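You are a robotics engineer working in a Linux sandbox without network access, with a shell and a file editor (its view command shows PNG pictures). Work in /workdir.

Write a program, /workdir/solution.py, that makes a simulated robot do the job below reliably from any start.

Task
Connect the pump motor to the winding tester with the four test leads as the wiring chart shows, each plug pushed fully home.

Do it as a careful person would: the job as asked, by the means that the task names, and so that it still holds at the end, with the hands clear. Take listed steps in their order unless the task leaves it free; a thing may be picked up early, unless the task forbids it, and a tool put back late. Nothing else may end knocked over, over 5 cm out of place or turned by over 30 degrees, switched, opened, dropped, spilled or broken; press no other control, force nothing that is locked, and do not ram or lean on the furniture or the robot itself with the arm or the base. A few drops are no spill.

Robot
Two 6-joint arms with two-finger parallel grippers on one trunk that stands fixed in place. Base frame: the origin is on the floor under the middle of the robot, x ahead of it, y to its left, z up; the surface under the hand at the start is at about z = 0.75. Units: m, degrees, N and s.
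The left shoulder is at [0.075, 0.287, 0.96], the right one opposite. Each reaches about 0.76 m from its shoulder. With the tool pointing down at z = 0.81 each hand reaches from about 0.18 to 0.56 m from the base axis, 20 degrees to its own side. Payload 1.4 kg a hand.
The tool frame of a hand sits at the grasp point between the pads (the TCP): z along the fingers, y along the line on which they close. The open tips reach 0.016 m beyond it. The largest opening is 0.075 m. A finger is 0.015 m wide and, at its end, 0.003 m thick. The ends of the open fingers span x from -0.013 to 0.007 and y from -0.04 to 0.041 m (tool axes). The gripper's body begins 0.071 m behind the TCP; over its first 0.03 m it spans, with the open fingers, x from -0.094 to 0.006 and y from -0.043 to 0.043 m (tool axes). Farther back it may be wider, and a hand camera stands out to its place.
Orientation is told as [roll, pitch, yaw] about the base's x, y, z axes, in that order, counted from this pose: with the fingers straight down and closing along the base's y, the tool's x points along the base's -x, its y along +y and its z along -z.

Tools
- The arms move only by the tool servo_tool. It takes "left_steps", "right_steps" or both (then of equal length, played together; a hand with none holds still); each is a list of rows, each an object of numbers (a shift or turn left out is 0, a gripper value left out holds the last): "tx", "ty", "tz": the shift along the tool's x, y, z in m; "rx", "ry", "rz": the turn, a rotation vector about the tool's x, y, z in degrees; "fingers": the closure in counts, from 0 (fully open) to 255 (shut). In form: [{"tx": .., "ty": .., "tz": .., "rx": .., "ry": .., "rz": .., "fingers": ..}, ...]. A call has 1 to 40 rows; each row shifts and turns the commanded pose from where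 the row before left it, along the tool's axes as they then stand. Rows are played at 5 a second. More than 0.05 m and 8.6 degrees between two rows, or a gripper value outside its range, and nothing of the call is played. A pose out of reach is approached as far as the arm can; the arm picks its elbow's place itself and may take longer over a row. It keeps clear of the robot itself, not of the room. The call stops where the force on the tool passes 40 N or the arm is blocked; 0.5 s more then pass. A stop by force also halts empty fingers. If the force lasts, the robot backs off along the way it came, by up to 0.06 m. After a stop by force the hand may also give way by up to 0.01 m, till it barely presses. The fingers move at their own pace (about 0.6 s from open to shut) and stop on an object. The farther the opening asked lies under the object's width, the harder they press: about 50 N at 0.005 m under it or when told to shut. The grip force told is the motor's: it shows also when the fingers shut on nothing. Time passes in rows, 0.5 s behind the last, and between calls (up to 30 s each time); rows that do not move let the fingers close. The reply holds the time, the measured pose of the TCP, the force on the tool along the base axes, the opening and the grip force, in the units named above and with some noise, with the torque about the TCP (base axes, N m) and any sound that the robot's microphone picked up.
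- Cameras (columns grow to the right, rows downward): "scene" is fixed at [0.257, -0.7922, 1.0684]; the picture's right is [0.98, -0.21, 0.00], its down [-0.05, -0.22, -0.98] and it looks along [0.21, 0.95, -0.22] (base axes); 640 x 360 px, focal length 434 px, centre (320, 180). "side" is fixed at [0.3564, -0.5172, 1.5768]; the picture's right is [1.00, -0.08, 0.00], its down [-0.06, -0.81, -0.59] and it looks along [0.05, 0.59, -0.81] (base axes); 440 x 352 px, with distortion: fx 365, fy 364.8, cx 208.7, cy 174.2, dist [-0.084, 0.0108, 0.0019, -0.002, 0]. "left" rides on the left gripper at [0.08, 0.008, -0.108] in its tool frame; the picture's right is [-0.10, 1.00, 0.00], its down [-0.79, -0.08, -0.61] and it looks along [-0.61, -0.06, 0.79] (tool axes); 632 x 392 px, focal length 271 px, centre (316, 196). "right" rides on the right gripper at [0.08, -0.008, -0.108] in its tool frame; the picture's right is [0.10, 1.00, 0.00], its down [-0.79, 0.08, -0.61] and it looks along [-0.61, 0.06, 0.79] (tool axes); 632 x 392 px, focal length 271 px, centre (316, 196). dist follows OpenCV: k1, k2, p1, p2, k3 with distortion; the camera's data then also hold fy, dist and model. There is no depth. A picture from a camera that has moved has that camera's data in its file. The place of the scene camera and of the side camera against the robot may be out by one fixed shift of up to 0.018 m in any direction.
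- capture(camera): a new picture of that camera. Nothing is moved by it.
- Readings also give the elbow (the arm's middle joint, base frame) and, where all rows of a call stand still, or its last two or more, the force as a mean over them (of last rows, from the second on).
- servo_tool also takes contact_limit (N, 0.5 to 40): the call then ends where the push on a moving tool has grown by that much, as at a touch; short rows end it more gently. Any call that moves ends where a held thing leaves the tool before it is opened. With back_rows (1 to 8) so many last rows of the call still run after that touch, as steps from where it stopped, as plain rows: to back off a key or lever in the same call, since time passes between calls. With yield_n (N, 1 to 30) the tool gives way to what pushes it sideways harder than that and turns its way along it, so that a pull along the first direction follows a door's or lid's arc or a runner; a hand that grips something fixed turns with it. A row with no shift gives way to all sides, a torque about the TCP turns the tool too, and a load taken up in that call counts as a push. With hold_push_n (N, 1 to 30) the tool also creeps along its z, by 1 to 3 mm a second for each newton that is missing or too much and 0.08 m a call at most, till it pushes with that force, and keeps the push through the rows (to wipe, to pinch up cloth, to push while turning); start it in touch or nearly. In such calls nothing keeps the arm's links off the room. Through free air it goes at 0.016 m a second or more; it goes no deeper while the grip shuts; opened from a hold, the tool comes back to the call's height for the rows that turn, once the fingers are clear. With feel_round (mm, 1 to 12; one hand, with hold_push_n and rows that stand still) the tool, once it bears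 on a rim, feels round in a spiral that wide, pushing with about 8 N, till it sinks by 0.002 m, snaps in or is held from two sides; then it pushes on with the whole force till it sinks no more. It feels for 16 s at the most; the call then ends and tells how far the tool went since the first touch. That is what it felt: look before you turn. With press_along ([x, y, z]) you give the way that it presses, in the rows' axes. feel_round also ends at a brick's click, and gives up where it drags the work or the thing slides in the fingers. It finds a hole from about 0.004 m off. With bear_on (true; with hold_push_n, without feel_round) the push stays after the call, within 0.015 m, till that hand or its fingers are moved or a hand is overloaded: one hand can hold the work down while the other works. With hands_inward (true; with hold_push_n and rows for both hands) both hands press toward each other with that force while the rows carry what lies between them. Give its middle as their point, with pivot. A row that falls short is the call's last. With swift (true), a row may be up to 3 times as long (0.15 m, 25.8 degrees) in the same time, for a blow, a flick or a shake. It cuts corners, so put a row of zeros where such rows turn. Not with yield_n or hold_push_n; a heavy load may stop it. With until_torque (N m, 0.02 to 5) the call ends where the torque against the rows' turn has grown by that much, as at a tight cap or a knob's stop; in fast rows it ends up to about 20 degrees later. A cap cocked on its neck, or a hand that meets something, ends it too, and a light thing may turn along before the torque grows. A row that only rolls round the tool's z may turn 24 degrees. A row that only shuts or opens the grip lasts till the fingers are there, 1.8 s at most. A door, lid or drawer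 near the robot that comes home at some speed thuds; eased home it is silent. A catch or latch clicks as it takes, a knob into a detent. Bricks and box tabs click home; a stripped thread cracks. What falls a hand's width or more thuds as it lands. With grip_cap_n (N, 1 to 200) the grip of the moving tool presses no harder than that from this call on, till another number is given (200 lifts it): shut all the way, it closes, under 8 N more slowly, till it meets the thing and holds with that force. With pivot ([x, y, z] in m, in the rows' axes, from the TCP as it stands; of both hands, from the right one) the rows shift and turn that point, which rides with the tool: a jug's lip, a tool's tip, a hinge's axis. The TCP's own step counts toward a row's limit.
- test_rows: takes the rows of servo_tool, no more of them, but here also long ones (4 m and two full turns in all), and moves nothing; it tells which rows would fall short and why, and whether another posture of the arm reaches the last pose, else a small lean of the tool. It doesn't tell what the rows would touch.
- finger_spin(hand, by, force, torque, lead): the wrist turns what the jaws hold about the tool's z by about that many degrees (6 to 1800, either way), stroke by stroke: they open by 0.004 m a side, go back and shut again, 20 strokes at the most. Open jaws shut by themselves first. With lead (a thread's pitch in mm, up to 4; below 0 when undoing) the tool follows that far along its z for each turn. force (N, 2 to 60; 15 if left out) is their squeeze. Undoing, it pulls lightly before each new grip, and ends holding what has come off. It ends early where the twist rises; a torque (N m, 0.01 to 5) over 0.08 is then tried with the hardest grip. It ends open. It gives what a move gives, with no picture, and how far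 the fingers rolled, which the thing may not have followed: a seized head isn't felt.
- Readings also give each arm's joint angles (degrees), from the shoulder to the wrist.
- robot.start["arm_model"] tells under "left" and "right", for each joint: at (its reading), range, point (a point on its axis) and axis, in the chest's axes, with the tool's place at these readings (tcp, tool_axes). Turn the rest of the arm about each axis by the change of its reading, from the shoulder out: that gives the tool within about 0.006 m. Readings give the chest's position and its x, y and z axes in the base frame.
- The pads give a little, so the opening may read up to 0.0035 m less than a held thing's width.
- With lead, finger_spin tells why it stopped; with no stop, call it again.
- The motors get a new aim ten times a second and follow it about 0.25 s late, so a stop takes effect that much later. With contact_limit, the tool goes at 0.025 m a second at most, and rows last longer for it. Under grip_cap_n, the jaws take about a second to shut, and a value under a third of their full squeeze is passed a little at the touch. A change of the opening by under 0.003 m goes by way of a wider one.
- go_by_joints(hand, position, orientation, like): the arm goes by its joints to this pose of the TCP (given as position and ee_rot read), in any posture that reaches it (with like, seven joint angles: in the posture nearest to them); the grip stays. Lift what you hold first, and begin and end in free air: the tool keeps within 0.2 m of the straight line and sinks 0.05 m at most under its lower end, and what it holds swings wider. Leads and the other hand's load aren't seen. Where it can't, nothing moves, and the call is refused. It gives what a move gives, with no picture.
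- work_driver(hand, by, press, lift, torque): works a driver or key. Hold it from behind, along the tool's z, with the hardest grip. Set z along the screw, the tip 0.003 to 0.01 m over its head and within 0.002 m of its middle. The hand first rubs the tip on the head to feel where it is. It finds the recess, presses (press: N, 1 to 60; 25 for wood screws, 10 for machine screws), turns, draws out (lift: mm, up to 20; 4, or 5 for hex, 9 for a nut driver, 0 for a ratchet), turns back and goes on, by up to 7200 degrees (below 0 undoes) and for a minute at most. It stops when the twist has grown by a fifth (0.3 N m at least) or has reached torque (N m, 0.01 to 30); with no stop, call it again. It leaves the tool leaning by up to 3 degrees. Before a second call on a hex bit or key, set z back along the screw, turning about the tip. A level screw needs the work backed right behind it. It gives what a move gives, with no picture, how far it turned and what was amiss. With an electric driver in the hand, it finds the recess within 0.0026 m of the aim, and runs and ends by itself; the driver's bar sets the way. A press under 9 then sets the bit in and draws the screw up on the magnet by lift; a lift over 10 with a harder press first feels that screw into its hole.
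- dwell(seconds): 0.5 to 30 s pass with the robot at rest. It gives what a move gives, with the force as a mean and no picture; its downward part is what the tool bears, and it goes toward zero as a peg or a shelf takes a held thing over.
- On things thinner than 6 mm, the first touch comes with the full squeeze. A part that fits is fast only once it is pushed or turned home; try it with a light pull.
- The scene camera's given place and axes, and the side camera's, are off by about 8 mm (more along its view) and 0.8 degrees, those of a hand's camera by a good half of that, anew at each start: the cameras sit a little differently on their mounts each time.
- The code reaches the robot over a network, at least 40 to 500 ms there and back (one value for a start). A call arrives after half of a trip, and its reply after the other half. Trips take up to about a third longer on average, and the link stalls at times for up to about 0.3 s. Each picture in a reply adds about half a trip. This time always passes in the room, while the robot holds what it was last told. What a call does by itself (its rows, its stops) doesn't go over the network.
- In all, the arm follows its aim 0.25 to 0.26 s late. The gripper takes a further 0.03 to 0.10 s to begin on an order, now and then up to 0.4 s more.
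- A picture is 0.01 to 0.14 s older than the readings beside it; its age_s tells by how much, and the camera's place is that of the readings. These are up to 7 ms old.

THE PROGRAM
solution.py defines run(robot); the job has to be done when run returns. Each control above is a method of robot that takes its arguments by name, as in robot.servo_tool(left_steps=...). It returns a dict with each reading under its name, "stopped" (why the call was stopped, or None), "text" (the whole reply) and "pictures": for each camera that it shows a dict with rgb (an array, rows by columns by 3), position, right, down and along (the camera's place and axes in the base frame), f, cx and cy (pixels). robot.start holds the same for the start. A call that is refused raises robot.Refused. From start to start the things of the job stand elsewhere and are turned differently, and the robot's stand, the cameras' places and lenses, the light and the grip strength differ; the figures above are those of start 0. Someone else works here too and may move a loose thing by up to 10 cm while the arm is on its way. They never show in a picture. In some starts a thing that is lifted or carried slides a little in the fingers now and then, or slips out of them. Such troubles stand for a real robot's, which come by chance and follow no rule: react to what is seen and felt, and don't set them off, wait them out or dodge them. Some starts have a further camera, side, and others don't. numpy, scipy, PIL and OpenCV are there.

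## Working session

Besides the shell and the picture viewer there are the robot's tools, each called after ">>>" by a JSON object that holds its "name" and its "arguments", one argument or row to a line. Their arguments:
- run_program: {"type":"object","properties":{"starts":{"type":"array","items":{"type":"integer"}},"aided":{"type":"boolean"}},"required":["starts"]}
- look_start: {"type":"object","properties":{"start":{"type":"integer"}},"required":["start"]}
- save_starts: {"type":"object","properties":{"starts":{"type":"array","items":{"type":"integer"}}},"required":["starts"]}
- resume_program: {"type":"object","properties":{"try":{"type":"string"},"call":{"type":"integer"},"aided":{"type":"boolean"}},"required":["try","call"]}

Start 0 reads:
clock: 0.0
left_position: [0.255, 0.1, 1.0099]
left_ee_rot: [0.1, -0.2, -0.1]
left_wrist_force: [-0.1, -1.1, -0.7]
left_moment: [-0.02, -0.02, 0.01]
left_finger_gap: 0.0749
left_finger_force: 0.1
left_joint angles: [40.1, 9.0, 0.0, 88.0, 83.0, 90.2, 39.9]
left_elbow: [0.107, 0.261, 1.2211]
right_position: [0.2633, -0.073, 1.0103]
right_ee_rot: [0.3, 0.0, 0.1]
right_wrist_force: [1.5, 0.0, 0.3]
right_moment: [-0.04, 0.02, 0.01]
right_finger_gap: 0.0749
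right_finger_force: 0.0
right_joint angles: [42.5, 14.3, 0.0, 81.6, 84.0, 89.8, 42.4]
right_elbow: [0.123, -0.243, 1.216]
chest position: [0.0, -0.0, 0.9601]
chest axes: [[1.0, 0.0004, 0.0], [-0.0004, 1.0, 0.0], [0.0, 0.0, 1.0]]
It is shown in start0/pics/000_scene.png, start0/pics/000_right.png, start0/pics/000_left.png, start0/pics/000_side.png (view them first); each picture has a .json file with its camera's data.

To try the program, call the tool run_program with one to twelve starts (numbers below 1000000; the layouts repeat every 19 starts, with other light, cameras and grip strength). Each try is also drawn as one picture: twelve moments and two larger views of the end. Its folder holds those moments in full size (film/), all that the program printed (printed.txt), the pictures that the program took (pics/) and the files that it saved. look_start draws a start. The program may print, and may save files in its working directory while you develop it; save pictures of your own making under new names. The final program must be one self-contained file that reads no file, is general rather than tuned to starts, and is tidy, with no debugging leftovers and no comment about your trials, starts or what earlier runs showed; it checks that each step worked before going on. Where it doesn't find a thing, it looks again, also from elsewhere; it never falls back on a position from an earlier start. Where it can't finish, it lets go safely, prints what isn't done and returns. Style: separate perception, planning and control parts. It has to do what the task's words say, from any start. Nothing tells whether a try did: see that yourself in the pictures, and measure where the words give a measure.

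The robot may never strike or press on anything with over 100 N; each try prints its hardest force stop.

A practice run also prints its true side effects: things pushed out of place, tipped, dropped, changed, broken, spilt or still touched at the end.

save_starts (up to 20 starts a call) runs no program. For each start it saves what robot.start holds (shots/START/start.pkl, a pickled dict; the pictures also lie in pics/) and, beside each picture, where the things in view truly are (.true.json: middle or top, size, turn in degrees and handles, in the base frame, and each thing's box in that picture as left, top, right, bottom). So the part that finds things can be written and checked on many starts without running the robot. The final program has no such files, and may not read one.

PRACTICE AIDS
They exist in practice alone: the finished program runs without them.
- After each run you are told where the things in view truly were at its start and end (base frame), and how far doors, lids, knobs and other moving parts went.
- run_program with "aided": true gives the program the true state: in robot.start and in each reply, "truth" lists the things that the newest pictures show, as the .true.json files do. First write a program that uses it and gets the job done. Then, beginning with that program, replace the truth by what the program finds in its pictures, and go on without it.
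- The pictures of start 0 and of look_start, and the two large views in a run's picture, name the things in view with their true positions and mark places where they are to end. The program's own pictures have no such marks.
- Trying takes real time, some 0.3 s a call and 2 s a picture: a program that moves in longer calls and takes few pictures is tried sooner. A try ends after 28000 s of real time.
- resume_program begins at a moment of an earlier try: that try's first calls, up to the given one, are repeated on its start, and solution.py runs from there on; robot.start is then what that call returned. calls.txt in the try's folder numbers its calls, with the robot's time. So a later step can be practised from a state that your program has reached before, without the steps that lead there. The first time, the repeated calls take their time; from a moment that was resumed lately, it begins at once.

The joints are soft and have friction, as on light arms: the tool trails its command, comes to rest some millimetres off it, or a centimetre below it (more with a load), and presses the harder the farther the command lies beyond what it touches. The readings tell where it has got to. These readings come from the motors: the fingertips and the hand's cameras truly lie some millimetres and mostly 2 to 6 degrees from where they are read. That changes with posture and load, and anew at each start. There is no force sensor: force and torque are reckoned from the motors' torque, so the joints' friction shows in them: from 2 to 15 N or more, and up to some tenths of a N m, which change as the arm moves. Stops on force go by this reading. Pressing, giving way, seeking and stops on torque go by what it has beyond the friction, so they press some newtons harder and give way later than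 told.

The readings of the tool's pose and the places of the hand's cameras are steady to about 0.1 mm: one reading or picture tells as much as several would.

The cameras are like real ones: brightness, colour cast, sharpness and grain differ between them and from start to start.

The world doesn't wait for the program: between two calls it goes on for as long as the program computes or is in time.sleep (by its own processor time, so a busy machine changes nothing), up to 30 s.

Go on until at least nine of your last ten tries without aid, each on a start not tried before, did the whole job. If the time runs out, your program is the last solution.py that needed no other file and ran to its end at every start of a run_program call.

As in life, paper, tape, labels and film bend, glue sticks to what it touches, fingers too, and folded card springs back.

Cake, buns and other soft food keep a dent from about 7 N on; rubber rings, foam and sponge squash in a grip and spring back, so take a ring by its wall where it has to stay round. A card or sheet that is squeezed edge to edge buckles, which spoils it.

```bash
cd /workdir; ls -laR . | head -50; cat start0/pics/*.json; nproc; free -g; python3 -V; python3 -c "import cv2, numpy, scipy; print(cv2.__version__, numpy.__version__, scipy.__version__)"; pip list 2>/dev/null
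```

```text
.:
total 16
drwxr-xr-x  4 agent agent 4096 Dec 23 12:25 .
drwxr-xr-x 22 root  root  4096 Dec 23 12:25 ..
drwxr-xr-x  2 agent agent 4096 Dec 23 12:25 pics
drwxr-xr-x  3 agent agent 4096 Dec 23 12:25 start0

./pics:
total 8
drwxr-xr-x 2 agent agent 4096 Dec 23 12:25 .
drwxr-xr-x 4 agent agent 4096 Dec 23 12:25 ..

./start0:
total 12
drwxr-xr-x 3 agent agent 4096 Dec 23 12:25 .
drwxr-xr-x 4 agent agent 4096 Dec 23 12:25 ..
drwxr-xr-x 2 agent agent 4096 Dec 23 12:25 pics

./start0/pics:
total 1376
drwxr-xr-x 2 agent agent   4096 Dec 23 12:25 .
drwxr-xr-x 3 agent agent   4096 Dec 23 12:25 ..
-rw-r--r-- 1 agent agent    199 Jan  1  1970 000_left.json
-rw-r--r-- 1 agent agent 382780 Jan  1  1970 000_left.png
-rw-r--r-- 1 agent agent    197 Jan  1  1970 000_right.json
-rw-r--r-- 1 agent agent 367249 Jan  1  1970 000_right.png
-rw-r--r-- 1 agent agent    198 Jan  1  1970 000_scene.json
-rw-r--r-- 1 agent agent 378639 Jan  1  1970 000_scene.png
-rw-r--r-- 1 agent agent    275 Jan  1  1970 000_side.json
-rw-r--r-- 1 agent agent 247128 Jan  1  1970 000_side.png
{"position": [0.1743, 0.1065, 1.1172], "right": [0.1004, 0.9949, 0.0018], "down": [0.7848, -0.0803, 0.6145], "along": [0.6115, -0.0603, -0.7889], "f": 270.7, "cx": 316.0, "cy": 196.0, "age_s": 0.023}{"position": [0.1833, -0.0818, 1.1171], "right": [-0.0987, 0.9951, 0.0039], "down": [0.787, 0.0757, 0.6123], "along": [0.609, 0.0635, -0.7906], "f": 270.7, "cx": 316.0, "cy": 196.0, "age_s": 0.032}{"position": [0.257, -0.7922, 1.0684], "right": [0.9769, -0.2136, 0.0], "down": [-0.0472, -0.2157, -0.9753], "along": [0.2083, 0.9528, -0.2208], "f": 434.5, "cx": 320.0, "cy": 180.0, "age_s": 0.026}{"position": [0.3564, -0.5172, 1.5768], "right": [0.9969, -0.0792, 0.0], "down": [-0.064, -0.8055, -0.5891], "along": [0.0466, 0.5872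, -0.8081], "f": 365.0, "cx": 208.7, "cy": 174.2, "fy": 364.8, "dist": [-0.084, 0.0108, 0.0019, -0.002, 0], "model": "radial", "age_s": 0.036}2
               total        used        free      shared  buff/cache   available
Mem:               3           0           3           0           0           3
Swap:              0           0           0
Python 3.13.15
4.12.0 2.3.5 1.16.1
```

View /workdir/start0/pics/000_scene.png

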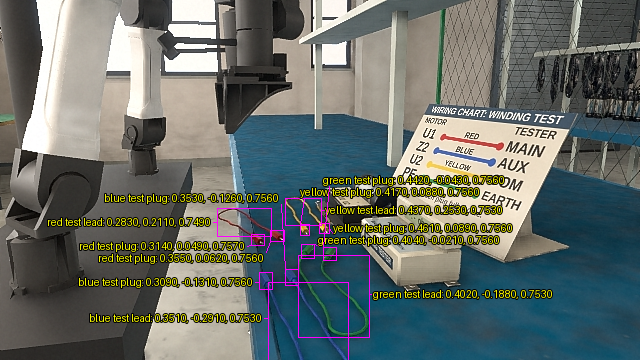

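View /workdir/start0/pics/000_right.png

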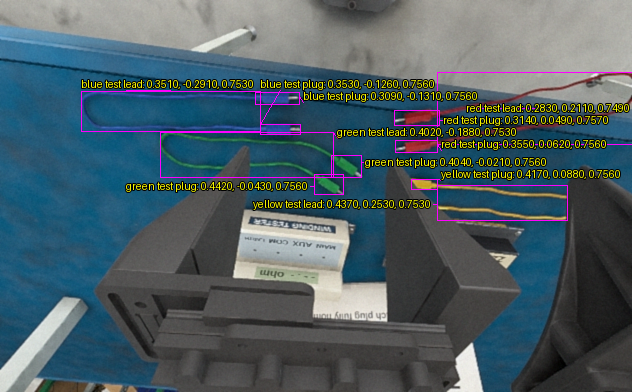

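View /workdir/start0/pics/000_left.png

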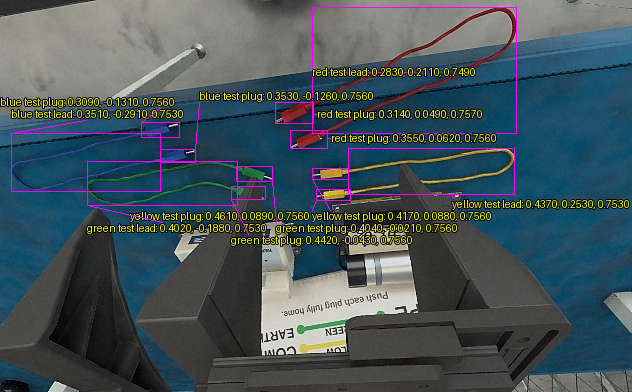

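View /workdir/start0/pics/000_side.png

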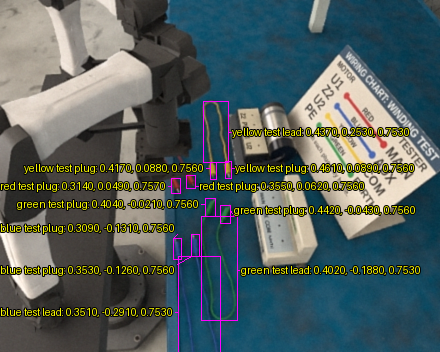

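>>> {"name": "save_starts", "arguments": {
  "starts": [0,1,2,3,4,5,6,7,8,9,10,11,12,13,14,15,16,17,18]
}}

```text
shots/0: start.pkl, pics/000_scene.true.json, pics/000_right.true.json, pics/000_left.true.json, pics/000_side.true.json
shots/1: start.pkl, pics/000_scene.true.json, pics/000_right.true.json, pics/000_left.true.json, pics/000_side.true.json
shots/2: start.pkl, pics/000_scene.true.json, pics/000_right.true.json, pics/000_left.true.json, pics/000_side.true.json
shots/3: start.pkl, pics/000_scene.true.json, pics/000_right.true.json, pics/000_left.true.json, pics/000_side.true.json
shots/4: start.pkl, pics/000_scene.true.json, pics/000_right.true.json, pics/000_left.true.json, pics/000_side.true.json
shots/5: start.pkl, pics/000_scene.true.json, pics/000_right.true.json, pics/000_left.true.json, pics/000_side.true.json
shots/6: start.pkl, pics/000_scene.true.json, pics/000_right.true.json, pics/000_left.true.json, pics/000_side.true.json
shots/7: start.pkl, pics/000_scene.true.json, pics/000_right.true.json, pics/000_left.true.json, pics/000_side.true.json
shots/8: start.pkl, pics/000_scene.true.json, pics/000_right.true.json, pics/000_left.true.json, pics/000_side.true.json
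shots/9: start.pkl, pics/000_scene.true.json, pics/000_right.true.json, pics/000_left.true.json, pics/000_side.true.json
shots/10: start.pkl, pics/000_scene.true.json, pics/000_right.true.json, pics/000_left.true.json, pics/000_side.true.json
shots/11: start.pkl, pics/000_scene.true.json, pics/000_right.true.json, pics/000_left.true.json, pics/000_side.true.json
shots/12: start.pkl, pics/000_scene.true.json, pics/000_right.true.json, pics/000_left.true.json, pics/000_side.true.json
shots/13: start.pkl, pics/000_scene.true.json, pics/000_right.true.json, pics/000_left.true.json, pics/000_side.true.json
shots/14: start.pkl, pics/000_scene.true.json, pics/000_right.true.json, pics/000_left.true.json, pics/000_side.true.json
shots/15: start.pkl, pics/000_scene.true.json, pics/000_right.true.json, pics/000_left.true.json, pics/000_side.true.json
shots/16: start.pkl, pics/000_scene.true.json, pics/000_right.true.json, pics/000_left.true.json, pics/000_side.true.json
shots/17: start.pkl, pics/000_scene.true.json, pics/000_right.true.json, pics/000_left.true.json, pics/000_side.true.json
shots/18: start.pkl, pics/000_scene.true.json, pics/000_right.true.json, pics/000_left.true.json, pics/000_side.true.json
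```

```bash
cd /workdir; ls shots/0 shots/0/pics; for f in shots/0/pics/*.true.json; do echo $f; cat $f; echo; done; python3 -c "
import pickle
d=pickle.load(open('shots/0/start.pkl','rb'))
for k,v in d.items():
    if k=='pictures':
        for c,p in v.items(): print(c,{a:(b if a!='rgb' else b.shape) for a,b in p.items()})
    else: print(k,repr(v))
"
```

```text
shots/0:
pics
start.pkl

shots/0/pics:
000_left.json
000_left.png
000_left.true.json
000_right.json
000_right.png
000_right.true.json
000_scene.json
000_scene.png
000_scene.true.json
000_side.json
000_side.png
000_side.true.json
shots/0/pics/000_left.true.json
{"time_s": 0.0, "things": [{"name": "red test lead", "centre": [0.283, 0.211, 0.749], "corners": [[0.232, 0.315, 0.738], [0.304, 0.079, 0.756], [0.345, 0.093, 0.757], [0.262, 0.324, 0.747]], "top_z": 0.757, "box": [312, 7, 516, 133]}, {"name": "red test plug", "centre": [0.314, 0.049, 0.757], "size": [0.015, 0.013, 0.048], "yaw": -162.0, "tilt": 90, "foot_top_z": [0.75, 0.763], "box": [275, 102, 313, 123]}, {"name": "red test plug", "centre": [0.355, 0.062, 0.756], "size": [0.015, 0.013, 0.048], "yaw": -162.0, "tilt": 90, "foot_top_z": [0.75, 0.763], "box": [290, 130, 327, 148]}, {"name": "blue test lead", "centre": [0.351, -0.291, 0.753], "corners": [[0.313, -0.163, 0.757], [0.346, -0.403, 0.752], [0.383, -0.404, 0.752], [0.357, -0.157, 0.756]], "top_z": 0.757, "box": [11, 133, 160, 191]}, {"name": "blue test plug", "centre": [0.309, -0.131, 0.756], "size": [0.015, 0.013, 0.048], "yaw": 7.0, "tilt": 90, "foot_top_z": [0.75, 0.763], "box": [141, 122, 179, 137]}, {"name": "blue test plug", "centre": [0.353, -0.126, 0.756], "size": [0.015, 0.013, 0.048], "yaw": 7.0, "tilt": 90, "foot_top_z": [0.75, 0.763], "box": [160, 149, 195, 162]}, {"name": "yellow test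 lead", "centre": [0.437, 0.253, 0.753], "corners": [[0.421, 0.372, 0.752], [0.417, 0.12, 0.756], [0.461, 0.121, 0.756], [0.449, 0.372, 0.752]], "top_z": 0.756, "box": [348, 148, 514, 194]}, {"name": "yellow test plug", "centre": [0.417, 0.088, 0.756], "size": [0.015, 0.013, 0.048], "yaw": -179.0, "tilt": 90, "foot_top_z": [0.75, 0.763], "box": [312, 168, 348, 179]}, {"name": "yellow test plug", "centre": [0.461, 0.089, 0.756], "size": [0.015, 0.013, 0.048], "yaw": -179.0, "tilt": 90, "foot_top_z": [0.75, 0.763], "box": [316, 189, 350, 200]}, {"name": "green test lead", "centre": [0.402, -0.188, 0.753], "corners": [[0.388, -0.049, 0.756], [0.388, -0.304, 0.752], [0.425, -0.302, 0.752], [0.426, -0.07, 0.756]], "top_z": 0.756, "box": [87, 161, 237, 205]}, {"name": "green test plug", "centre": [0.404, -0.021, 0.756], "size": [0.015, 0.013, 0.048], "yaw": -30.0, "tilt": 90, "foot_top_z": [0.75, 0.763], "box": [236, 166, 272, 181]}, {"name": "green test plug", "centre": [0.442, -0.043, 0.756], "size": [0.015, 0.013, 0.048], "yaw": -30.0, "tilt": 90, "foot_top_z": [0.75, 0.763], "box": [231, 186, 265, 199]}]}
shots/0/pics/000_right.true.json
{"time_s": 0.0, "things": [{"name": "red test lead", "centre": [0.283, 0.211, 0.749], "corners": [[0.232, 0.315, 0.738], [0.304, 0.079, 0.756], [0.345, 0.093, 0.757], [0.262, 0.324, 0.747]], "top_z": 0.757, "box": [437, 72, 632, 144]}, {"name": "red test plug", "centre": [0.314, 0.049, 0.757], "size": [0.015, 0.013, 0.048], "yaw": -162.0, "tilt": 90, "foot_top_z": [0.75, 0.763], "box": [394, 110, 439, 125]}, {"name": "red test plug", "centre": [0.355, 0.062, 0.756], "size": [0.015, 0.013, 0.048], "yaw": -162.0, "tilt": 90, "foot_top_z": [0.75, 0.763], "box": [395, 140, 437, 152]}, {"name": "blue test lead", "centre": [0.351, -0.291, 0.753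], "corners": [[0.313, -0.163, 0.757], [0.346, -0.403, 0.752], [0.383, -0.404, 0.752], [0.357, -0.157, 0.756]], "top_z": 0.757, "box": [81, 91, 260, 131]}, {"name": "blue test plug", "centre": [0.309, -0.131, 0.756], "size": [0.015, 0.013, 0.048], "yaw": 7.0, "tilt": 90, "foot_top_z": [0.75, 0.763], "box": [255, 92, 299, 104]}, {"name": "blue test plug", "centre": [0.353, -0.126, 0.756], "size": [0.015, 0.013, 0.048], "yaw": 7.0, "tilt": 90, "foot_top_z": [0.75, 0.763], "box": [260, 124, 300, 134]}, {"name": "yellow test lead", "centre": [0.437, 0.253, 0.753], "corners": [[0.421, 0.372, 0.752], [0.417, 0.12, 0.756], [0.461, 0.121, 0.756], [0.449, 0.372, 0.752]], "top_z": 0.756, "box": [437, 185, 567, 220]}, {"name": "yellow test plug", "centre": [0.417, 0.088, 0.756], "size": [0.015, 0.013, 0.048], "yaw": -179.0, "tilt": 90, "foot_top_z": [0.75, 0.763], "box": [411, 179, 437, 189]}, {"name": "yellow test plug", "centre": [0.461, 0.089, 0.756], "size": [0.015, 0.013, 0.048], "yaw": -179.0, "tilt": 90, "foot_top_z": [0.75, 0.763]}, {"name": "green test lead", "centre": [0.402, -0.188, 0.753], "corners": [[0.388, -0.049, 0.756], [0.388, -0.304, 0.752], [0.425, -0.302, 0.752], [0.426, -0.07, 0.756]], "top_z": 0.756, "box": [160, 132, 333, 177]}, {"name": "green test plug", "centre": [0.404, -0.021, 0.756], "size": [0.015, 0.013, 0.048], "yaw": -30.0, "tilt": 90, "foot_top_z": [0.75, 0.763], "box": [331, 155, 361, 177]}, {"name": "green test plug", "centre": [0.442, -0.043, 0.756], "size": [0.015, 0.013, 0.048], "yaw": -30.0, "tilt": 90, "foot_top_z": [0.75, 0.763], "box": [314, 174, 343, 194]}]}
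shots/0/pics/000_scene.true.json
{"time_s": 0.0, "things": [{"name": "red test lead", "centre": [0.283, 0.211, 0.749], "corners": [[0.232, 0.315, 0.738], [0.304, 0.079, 0.756], [0.345, 0.093, 0.757], [0.262, 0.324, 0.747]], "top_z": 0.757, "box": [217, 208, 271, 236]}, {"name": "red test plug", "centre": [0.314, 0.049, 0.757], "size": [0.015, 0.013, 0.048], "yaw": -162.0, "tilt": 90, "foot_top_z": [0.75, 0.763], "box": [251, 234, 264, 245]}, {"name": "red test plug", "centre": [0.355, 0.062, 0.756], "size": [0.015, 0.013, 0.048], "yaw": -162.0, "tilt": 90, "foot_top_z": [0.75, 0.763], "box": [270, 230, 284, 241]}, {"name": "blue test lead", "centre": [0.351, -0.291, 0.753], "corners": [[0.313, -0.163, 0.757], [0.346, -0.403, 0.752], [0.383, -0.404, 0.752], [0.357, -0.157, 0.756]], "top_z": 0.757, "box": [268, 282, 348, 360]}, {"name": "blue test plug", "centre": [0.309, -0.131, 0.756], "size": [0.015, 0.013, 0.048], "yaw": 7.0, "tilt": 90, "foot_top_z": [0.75, 0.763], "box": [259, 272, 272, 289]}, {"name": "blue test plug", "centre": [0.353, -0.126, 0.756], "size": [0.015, 0.013, 0.048], "yaw": 7.0, "tilt": 90, "foot_top_z": [0.75, 0.763], "box": [285, 269, 298, 285]}, {"name": "yellow test lead", "centre": [0.437, 0.253, 0.753], "corners": [[0.421, 0.372, 0.752], [0.417, 0.12, 0.756], [0.461, 0.121, 0.756], [0.449, 0.372, 0.752]], "top_z": 0.756, "box": [285, 198, 321, 225]}, {"name": "yellow test plug", "centre": [0.417, 0.088, 0.756], "size": [0.015, 0.013, 0.048], "yaw": -179.0, "tilt": 90, "foot_top_z": [0.75, 0.763], "box": [300, 224, 309, 235]}, {"name": "yellow test plug", "centre": [0.461, 0.089, 0.756], "size": [0.015, 0.013, 0.048], "yaw": -179.0, "tilt": 90, "foot_top_z": [0.75, 0.763], "box": [319, 223, 329, 233]}, {"name": "green test lead", "centre": [0.402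, -0.188, 0.753], "corners": [[0.388, -0.049, 0.756], [0.388, -0.304, 0.752], [0.425, -0.302, 0.752], [0.426, -0.07, 0.756]], "top_z": 0.756, "box": [298, 255, 369, 337]}, {"name": "green test plug", "centre": [0.404, -0.021, 0.756], "size": [0.015, 0.013, 0.048], "yaw": -30.0, "tilt": 90, "foot_top_z": [0.75, 0.763], "box": [301, 244, 314, 258]}, {"name": "green test plug", "centre": [0.442, -0.043, 0.756], "size": [0.015, 0.013, 0.048], "yaw": -30.0, "tilt": 90, "foot_top_z": [0.75, 0.763], "box": [323, 247, 336, 260]}]}
shots/0/pics/000_side.true.json
{"time_s": 0.0, "things": [{"name": "red test lead", "centre": [0.283, 0.211, 0.749], "corners": [[0.232, 0.315, 0.738], [0.304, 0.079, 0.756], [0.345, 0.093, 0.757], [0.262, 0.324, 0.747]], "top_z": 0.757}, {"name": "red test plug", "centre": [0.314, 0.049, 0.757], "size": [0.015, 0.013, 0.048], "yaw": -162.0, "tilt": 90, "foot_top_z": [0.75, 0.763], "box": [171, 178, 180, 193]}, {"name": "red test plug", "centre": [0.355, 0.062, 0.756], "size": [0.015, 0.013, 0.048], "yaw": -162.0, "tilt": 90, "foot_top_z": [0.75, 0.763], "box": [186, 175, 195, 188]}, {"name": "blue test lead", "centre": [0.351, -0.291, 0.753], "corners": [[0.313, -0.163, 0.757], [0.346, -0.403, 0.752], [0.383, -0.404, 0.752], [0.357, -0.157, 0.756]], "top_z": 0.757, "box": [178, 256, 220, 368]}, {"name": "blue test plug", "centre": [0.309, -0.131, 0.756], "size": [0.015, 0.013, 0.048], "yaw": 7.0, "tilt": 90, "foot_top_z": [0.75, 0.763], "box": [173, 238, 181, 259]}, {"name": "blue test plug", "centre": [0.353, -0.126, 0.756], "size": [0.015, 0.013, 0.048], "yaw": 7.0, "tilt": 90, "foot_top_z": [0.75, 0.763], "box": [191, 234, 199, 256]}, {"name": "yellow test lead", "centre": [0.437, 0.253, 0.753], "corners": [[0.421, 0.372, 0.752], [0.417, 0.12, 0.756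], [0.461, 0.121, 0.756], [0.449, 0.372, 0.752]], "top_z": 0.756, "box": [203, 101, 228, 162]}, {"name": "yellow test plug", "centre": [0.417, 0.088, 0.756], "size": [0.015, 0.013, 0.048], "yaw": -179.0, "tilt": 90, "foot_top_z": [0.75, 0.763], "box": [210, 162, 216, 179]}, {"name": "yellow test plug", "centre": [0.461, 0.089, 0.756], "size": [0.015, 0.013, 0.048], "yaw": -179.0, "tilt": 90, "foot_top_z": [0.75, 0.763], "box": [225, 161, 231, 178]}, {"name": "green test lead", "centre": [0.402, -0.188, 0.753], "corners": [[0.388, -0.049, 0.756], [0.388, -0.304, 0.752], [0.425, -0.302, 0.752], [0.426, -0.07, 0.756]], "top_z": 0.756, "box": [201, 216, 237, 320]}, {"name": "green test plug", "centre": [0.404, -0.021, 0.756], "size": [0.015, 0.013, 0.048], "yaw": -30.0, "tilt": 90, "foot_top_z": [0.75, 0.763], "box": [205, 198, 215, 216]}, {"name": "green test plug", "centre": [0.442, -0.043, 0.756], "size": [0.015, 0.013, 0.048], "yaw": -30.0, "tilt": 90, "foot_top_z": [0.75, 0.763], "box": [220, 205, 230, 223]}]}
stopped None
text 'clock: 0.0\nleft_position: [0.255, 0.1, 1.0099]\nleft_ee_rot: [0.1, -0.2, -0.1]\nleft_wrist_force: [-0.1, -1.1, -0.7]\nleft_moment: [-0.02, -0.02, 0.01]\nleft_finger_gap: 0.0749\nleft_finger_force: 0.1\nleft_joint angles: [40.1, 9.0, 0.0, 88.0, 83.0, 90.2, 39.9]\nleft_elbow: [0.107, 0.261, 1.2211]\nright_position: [0.2633, -0.073, 1.0103]\nright_ee_rot: [0.3, 0.0, 0.1]\nright_wrist_force: [1.5, 0.0, 0.3]\nright_moment: [-0.04, 0.02, 0.01]\nright_finger_gap: 0.0749\nright_finger_force: 0.0\nright_joint angles: [42.5, 14.3, 0.0, 81.6, 84.0, 89.8, 42.4]\nright_elbow: [0.123, -0.243, 1.216]\nchest position: [0.0, -0.0, 0.9601]\nchest axes: [[1.0, 0.0004, 0.0], [-0.0004, 1.0, 0.0], [0.0, 0.0, 1.0]]'
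clock 0.0
left_position [0.255, 0.1, 1.0099]
left_ee_rot [0.1, -0.2, -0.1]
left_wrist_force [-0.1, -1.1, -0.7]
left_moment [-0.02, -0.02, 0.01]
left_finger_gap 0.0749
left_finger_force 0.1
left_joint angles [40.1, 9.0, 0.0, 88.0, 83.0, 90.2, 39.9]
left_elbow [0.107, 0.261, 1.2211]
right_position [0.2633, -0.073, 1.0103]
right_ee_rot [0.3, 0.0, 0.1]
right_wrist_force [1.5, 0.0, 0.3]
right_moment [-0.04, 0.02, 0.01]
right_finger_gap 0.0749
right_finger_force 0.0
right_joint angles [42.5, 14.3, 0.0, 81.6, 84.0, 89.8, 42.4]
right_elbow [0.123, -0.243, 1.216]
chest position [0.0, -0.0, 0.9601]
chest axes [[1.0, 0.0004, 0.0], [-0.0004, 1.0, 0.0], [0.0, 0.0, 1.0]]
scene {'position': array([ 0.257 , -0.7922,  1.0684]), 'right': array([ 0.9769, -0.2136,  0.    ]), 'down': array([-0.0472, -0.2157, -0.9753]), 'along': array([ 0.2083,  0.9528, -0.2208]), 'f': 434.5, 'cx': 320.0, 'cy': 180.0, 'age_s': 0.026, 'rgb': (360, 640, 3)}
right {'position': array([ 0.1833, -0.0818,  1.1171]), 'right': array([-0.0987,  0.9951,  0.0039]), 'down': array([0.787 , 0.0757, 0.6123]), 'along': array([ 0.609 ,  0.0635, -0.7906]), 'f': 270.7, 'cx': 316.0, 'cy': 196.0, 'age_s': 0.032, 'rgb': (392, 632, 3)}
left {'position': array([0.1743, 0.1065, 1.1172]), 'right': array([0.1004, 0.9949, 0.0018]), 'down': array([ 0.7848, -0.0803,  0.6145]), 'along': array([ 0.6115, -0.0603, -0.7889]), 'f': 270.7, 'cx': 316.0, 'cy': 196.0, 'age_s': 0.023, 'rgb': (392, 632, 3)}
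side {'position': array([ 0.3564, -0.5172,  1.5768]), 'right': array([ 0.9969, -0.0792,  0.    ]), 'down': array([-0.064 , -0.8055, -0.5891]), 'along': array([ 0.0466,  0.5872, -0.8081]), 'f': 365.0, 'cx': 208.7, 'cy': 174.2, 'fy': 364.8, 'dist': array([-0.084 ,  0.0108,  0.0019, -0.002 ,  0.    ]), 'model': 'radial', 'age_s': 0.036, 'rgb': (352, 440, 3)}
arm_model {'left': {'at': [40.06, 8.97, 0.0, 88.02, 82.96, 90.21, 39.91], 'range': [[-148.0, 173.0], [-88.0, 118.0], [0.0, 0.0], [2.0, 175.0], [-88.0, 88.0], [2.0, 178.0], [-118.0, 118.0]], 'point': [[0.06, 0.3, -0.0409], [0.0753, 0.2871, 0.0], [0.0753, 0.2871, 0.0], [0.1068, 0.2606, 0.2608], [0.2985, 0.0994, 0.2905], [0.3288, 0.074, 0.2165], [0.2987, 0.0995, 0.1812]], 'axis': [[0.0, 0.0, -1.0], [0.6436, 0.7654, 0.0], [0.0, 0.0, 0.0], [0.6436, 0.7654, 0.0], [0.6436, 0.7654, 0.0], [0.7654, -0.6436, 0.0008], [-0.003, -0.0023, 1.0]], 'slides': [False, False, False, False, False, False, False], 'tcp': [0.2551, 0.0999, 0.05], 'tool_axes': [[-1.0, 0.0026, -0.003], [0.0025, 1.0, 0.0023], [0.003, 0.0023, -1.0]]}, 'right': {'at': [42.46, 14.27, 0.0, 81.58, 83.99, 89.79, 42.36], 'range': [[-148.0, 173.0], [-88.0, 118.0], [0.0, 0.0], [2.0, 175.0], [-88.0, 88.0], [2.0, 178.0], [-118.0, 118.0]], 'point': [[0.06, -0.3, -0.0409], [0.0747, -0.2865, 0.0], [0.0747, -0.2865, 0.0], [0.1227, -0.2426, 0.2559], [0.307, -0.0739, 0.2906], [0.3364, -0.0471, 0.2167], [0.3072, -0.0736, 0.1813]], 'axis': [[0.0, 0.0, 1.0], [-0.6751, 0.7377, 0.0], [0.0, 0.0, 0.0], [-0.6751, 0.7377, 0.0], [-0.6751, 0.7377, 0.0], [-0.7377, -0.6751, -0.003], [-0.0002, 0.0047, -1.0]], 'slides': [False, False, False, False, False, False, False], 'tcp': [0.2632, -0.0731, 0.0503], 'tool_axes': [[-1.0, -0.0018, 0.0002], [-0.0018, 1.0, 0.0047], [-0.0002, 0.0047, -1.0]]}}
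```

```bash
cd /workdir; mkdir -p viz; cat > mont.py <<'E'
import pickle,cv2,numpy as np,sys
def load(s): return pickle.load(open(f'shots/{s}/start.pkl','rb'))
for cam in ['scene','side','left','right']:
    ims=[]
    for s in range(19):
        d=load(s)
        if cam in d['pictures']:
            im=d['pictures'][cam]['rgb'][:,:,::-1].copy()
            cv2.putText(im,str(s),(5,25),0,0.9,(0,255,255),2)
            ims.append(cv2.resize(im,(640,int(640*im.shape[0]/im.shape[1]))) if cam!='side' else cv2.resize(im,(440,352)))
    print(cam,len(ims),[i.shape for i in ims][:3])
    h=max(i.shape[0] for i in ims)
    ims=[cv2.copyMakeBorder(i,0,h-i.shape[0],0,0,0) for i in ims]
    n=9 if cam!='side' else 12
    c=3 if cam!='side' else 4
    for k in range(0,len(ims),n):
        sub=ims[k:k+n]
        while len(sub)%c: sub.append(np.zeros_like(sub[0]))
        cv2.imwrite(f'viz/m_{cam}_{k//n}.png',np.vstack([np.hstack(sub[i:i+c]) for i in range(0,len(sub),c)]))
for s in range(19):
    d=load(s)
    print(s,d['left_position'],d['right_position'],d['chest position'],{c:(p['rgb'].shape[:2],p['f'],np.round(p['position'],2).tolist(), 'dist' in p) for c,p in d['pictures'].items()})
E
python3 mont.py
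```

```text
scene 19 [(360, 640, 3), (360, 640, 3), (360, 640, 3)]
side 19 [(352, 440, 3), (352, 440, 3), (352, 440, 3)]
left 19 [(396, 640, 3), (396, 640, 3), (396, 640, 3)]
right 19 [(396, 640, 3), (396, 640, 3), (396, 640, 3)]
0 [0.255, 0.1, 1.0099] [0.2633, -0.073, 1.0103] [0.0, -0.0, 0.9601] {'scene': ((360, 640), 434.5, [0.26, -0.79, 1.07], False), 'right': ((392, 632), 270.7, [0.18, -0.08, 1.12], False), 'left': ((392, 632), 270.7, [0.17, 0.11, 1.12], False), 'side': ((352, 440), 365.0, [0.36, -0.52, 1.58], True)}
1 [0.2559, 0.0978, 1.01] [0.3093, -0.1257, 1.0106] [-0.0, -0.0, 0.9601] {'scene': ((360, 640), 438.5, [0.27, -0.85, 1.1], False), 'right': ((392, 632), 270.7, [0.23, -0.13, 1.12], False), 'left': ((392, 632), 270.7, [0.17, 0.11, 1.12], False), 'side': ((352, 440), 378.9, [0.62, 0.54, 1.51], True)}
2 [0.2678, 0.0576, 1.0101] [0.3107, -0.243, 1.0101] [0.0, 0.0, 0.96] {'scene': ((360, 640), 444.2, [0.81, -0.44, 1.58], False), 'right': ((392, 632), 270.7, [0.23, -0.25, 1.12], False), 'left': ((392, 632), 270.7, [0.19, 0.07, 1.12], False), 'side': ((352, 440), 395.5, [0.27, -0.81, 1.27], True)}
3 [0.2622, 0.0793, 1.0102] [0.3062, -0.1344, 1.01] [0.0001, 0.0002, 0.9599] {'scene': ((360, 640), 494.5, [0.53, -0.01, 1.79], False), 'right': ((392, 632), 270.7, [0.23, -0.14, 1.12], False), 'left': ((392, 632), 270.7, [0.18, 0.09, 1.12], False), 'side': ((352, 440), 395.3, [0.21, 0.6, 1.45], True)}
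4 [0.2721, 0.0246, 1.0105] [0.2829, -0.2758, 1.01] [0.0001, -0.0001, 0.9599] {'scene': ((360, 640), 450.4, [0.32, 0.59, 1.45], False), 'right': ((392, 632), 270.7, [0.2, -0.28, 1.12], False), 'left': ((392, 632), 270.7, [0.19, 0.03, 1.12], False), 'side': ((352, 440), 402.5, [0.52, -0.75, 1.51], True)}
5 [0.2887, 0.1688, 1.0103] [0.283, -0.4264, 1.0067] [0.0, 0.0001, 0.96] {'scene': ((360, 640), 493.6, [0.84, -0.34, 1.69], False), 'right': ((392, 632), 270.7, [0.2, -0.43, 1.11], False), 'left': ((392, 632), 270.7, [0.21, 0.18, 1.12], False), 'side': ((352, 440), 455.6, [-0.16, -0.87, 2.29], True)}
6 [0.2655, 0.065, 1.0103] [0.3091, -0.2457, 1.0102] [-0.0001, -0.0001, 0.9599] {'scene': ((360, 640), 486.6, [0.0, -0.65, 1.4], False), 'right': ((392, 632), 270.7, [0.23, -0.25, 1.12], False), 'left': ((392, 632), 270.7, [0.19, 0.07, 1.12], False), 'side': ((352, 440), 418.6, [0.19, 0.63, 1.4], True)}
7 [0.2566, 0.0952, 1.0098] [0.2541, -0.1009, 1.0104] [-0.0, -0.0002, 0.96] {'scene': ((360, 640), 432.4, [0.3, 0.82, 1.17], False), 'right': ((392, 632), 270.7, [0.17, -0.11, 1.12], False), 'left': ((392, 632), 270.7, [0.18, 0.1, 1.12], False), 'side': ((352, 440), 418.9, [0.22, -0.65, 1.42], True)}
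8 [0.2705, 0.0332, 1.0107] [0.3272, -0.2202, 1.0103] [0.0002, 0.0, 0.96] {'scene': ((360, 640), 437.9, [0.07, 0.57, 1.36], False), 'right': ((392, 632), 270.7, [0.25, -0.23, 1.12], False), 'left': ((392, 632), 270.7, [0.19, 0.04, 1.12], False), 'side': ((352, 440), 422.6, [0.61, -0.79, 1.36], True)}
9 [0.2976, 0.1525, 1.0101] [0.262, -0.0745, 1.0105] [-0.0, 0.0, 0.9601] {'scene': ((360, 640), 488.5, [0.42, -0.72, 1.38], False), 'right': ((392, 632), 270.7, [0.18, -0.08, 1.12], False), 'left': ((392, 632), 270.7, [0.22, 0.16, 1.12], False), 'side': ((352, 440), 455.6, [-0.12, -1.25, 1.77], True)}
10 [0.2688, 0.0508, 1.0102] [0.3219, -0.2282, 1.0102] [0.0, 0.0001, 0.9598] {'scene': ((360, 640), 471.7, [0.38, -0.78, 1.38], False), 'right': ((392, 632), 270.7, [0.24, -0.24, 1.12], False), 'left': ((392, 632), 270.7, [0.19, 0.06, 1.12], False), 'side': ((352, 440), 385.3, [0.44, 0.6, 1.38], True)}
11 [0.307, 0.1304, 1.0103] [0.3069, -0.1333, 1.0102] [-0.0002, -0.0001, 0.9601] {'scene': ((360, 640), 494.5, [0.23, -0.62, 1.39], False), 'right': ((392, 632), 270.7, [0.23, -0.14, 1.12], False), 'left': ((392, 632), 270.7, [0.23, 0.14, 1.12], False), 'side': ((352, 440), 400.7, [0.3, 0.73, 1.39], True)}
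12 [0.3166, 0.2347, 1.0102] [0.2665, -0.0601, 1.0102] [-0.0, 0.0, 0.9601] {'scene': ((360, 640), 432.2, [0.33, -0.66, 1.35], False), 'right': ((392, 632), 270.7, [0.19, -0.07, 1.12], False), 'left': ((392, 632), 270.7, [0.24, 0.24, 1.12], False), 'side': ((352, 440), 455.6, [0.19, -1.73, 1.97], True)}
13 [0.2729, 0.0203, 1.0095] [0.3131, -0.2402, 1.0103] [0.0, -0.0002, 0.96] {'scene': ((360, 640), 494.5, [0.49, 0.76, 1.13], False), 'right': ((392, 632), 270.7, [0.23, -0.25, 1.12], False), 'left': ((392, 632), 270.7, [0.19, 0.03, 1.12], False), 'side': ((352, 440), 448.9, [0.08, -0.89, 1.14], True)}
14 [0.2889, 0.1669, 1.0101] [0.2652, -0.0688, 1.0102] [0.0001, 0.0003, 0.96] {'scene': ((360, 640), 494.5, [0.34, -0.46, 1.58], False), 'right': ((392, 632), 270.7, [0.19, -0.08, 1.12], False), 'left': ((392, 632), 270.7, [0.21, 0.17, 1.12], False), 'side': ((352, 440), 419.6, [0.83, 0.38, 1.6], True)}
15 [0.304, 0.1393, 1.0102] [0.2558, -0.0962, 1.0102] [0.0001, -0.0001, 0.9599] {'scene': ((360, 640), 494.5, [0.6, 0.03, 1.74], False), 'right': ((392, 632), 270.7, [0.18, -0.1, 1.12], False), 'left': ((392, 632), 270.7, [0.22, 0.15, 1.12], False), 'side': ((352, 440), 455.6, [-0.06, 0.96, 2.13], True)}
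16 [0.2706, 0.4465, 1.0088] [0.2548, -0.0997, 1.0098] [-0.0, -0.0001, 0.9601] {'scene': ((360, 640), 460.8, [0.09, -0.54, 1.45], False), 'right': ((392, 632), 270.7, [0.17, -0.11, 1.12], False), 'left': ((392, 632), 270.7, [0.19, 0.45, 1.12], False), 'side': ((352, 440), 452.2, [0.5, 0.64, 1.58], True)}
17 [0.2622, 0.076, 1.0103] [0.2831, -0.1769, 1.0105] [0.0001, 0.0001, 0.9599] {'scene': ((360, 640), 469.1, [0.42, 0.5, 1.61], False), 'right': ((392, 632), 270.7, [0.2, -0.19, 1.12], False), 'left': ((392, 632), 270.7, [0.18, 0.08, 1.12], False), 'side': ((352, 440), 455.6, [0.72, -0.75, 1.88], True)}
18 [0.254, 0.1011, 1.0099] [0.2863, -0.1719, 1.0102] [0.0, -0.0, 0.9599] {'scene': ((360, 640), 494.5, [0.4, -0.76, 1.4], False), 'right': ((392, 632), 270.7, [0.21, -0.18, 1.12], False), 'left': ((392, 632), 270.7, [0.17, 0.11, 1.12], False), 'side': ((352, 440), 405.5, [0.38, 0.69, 1.4], True)}
```

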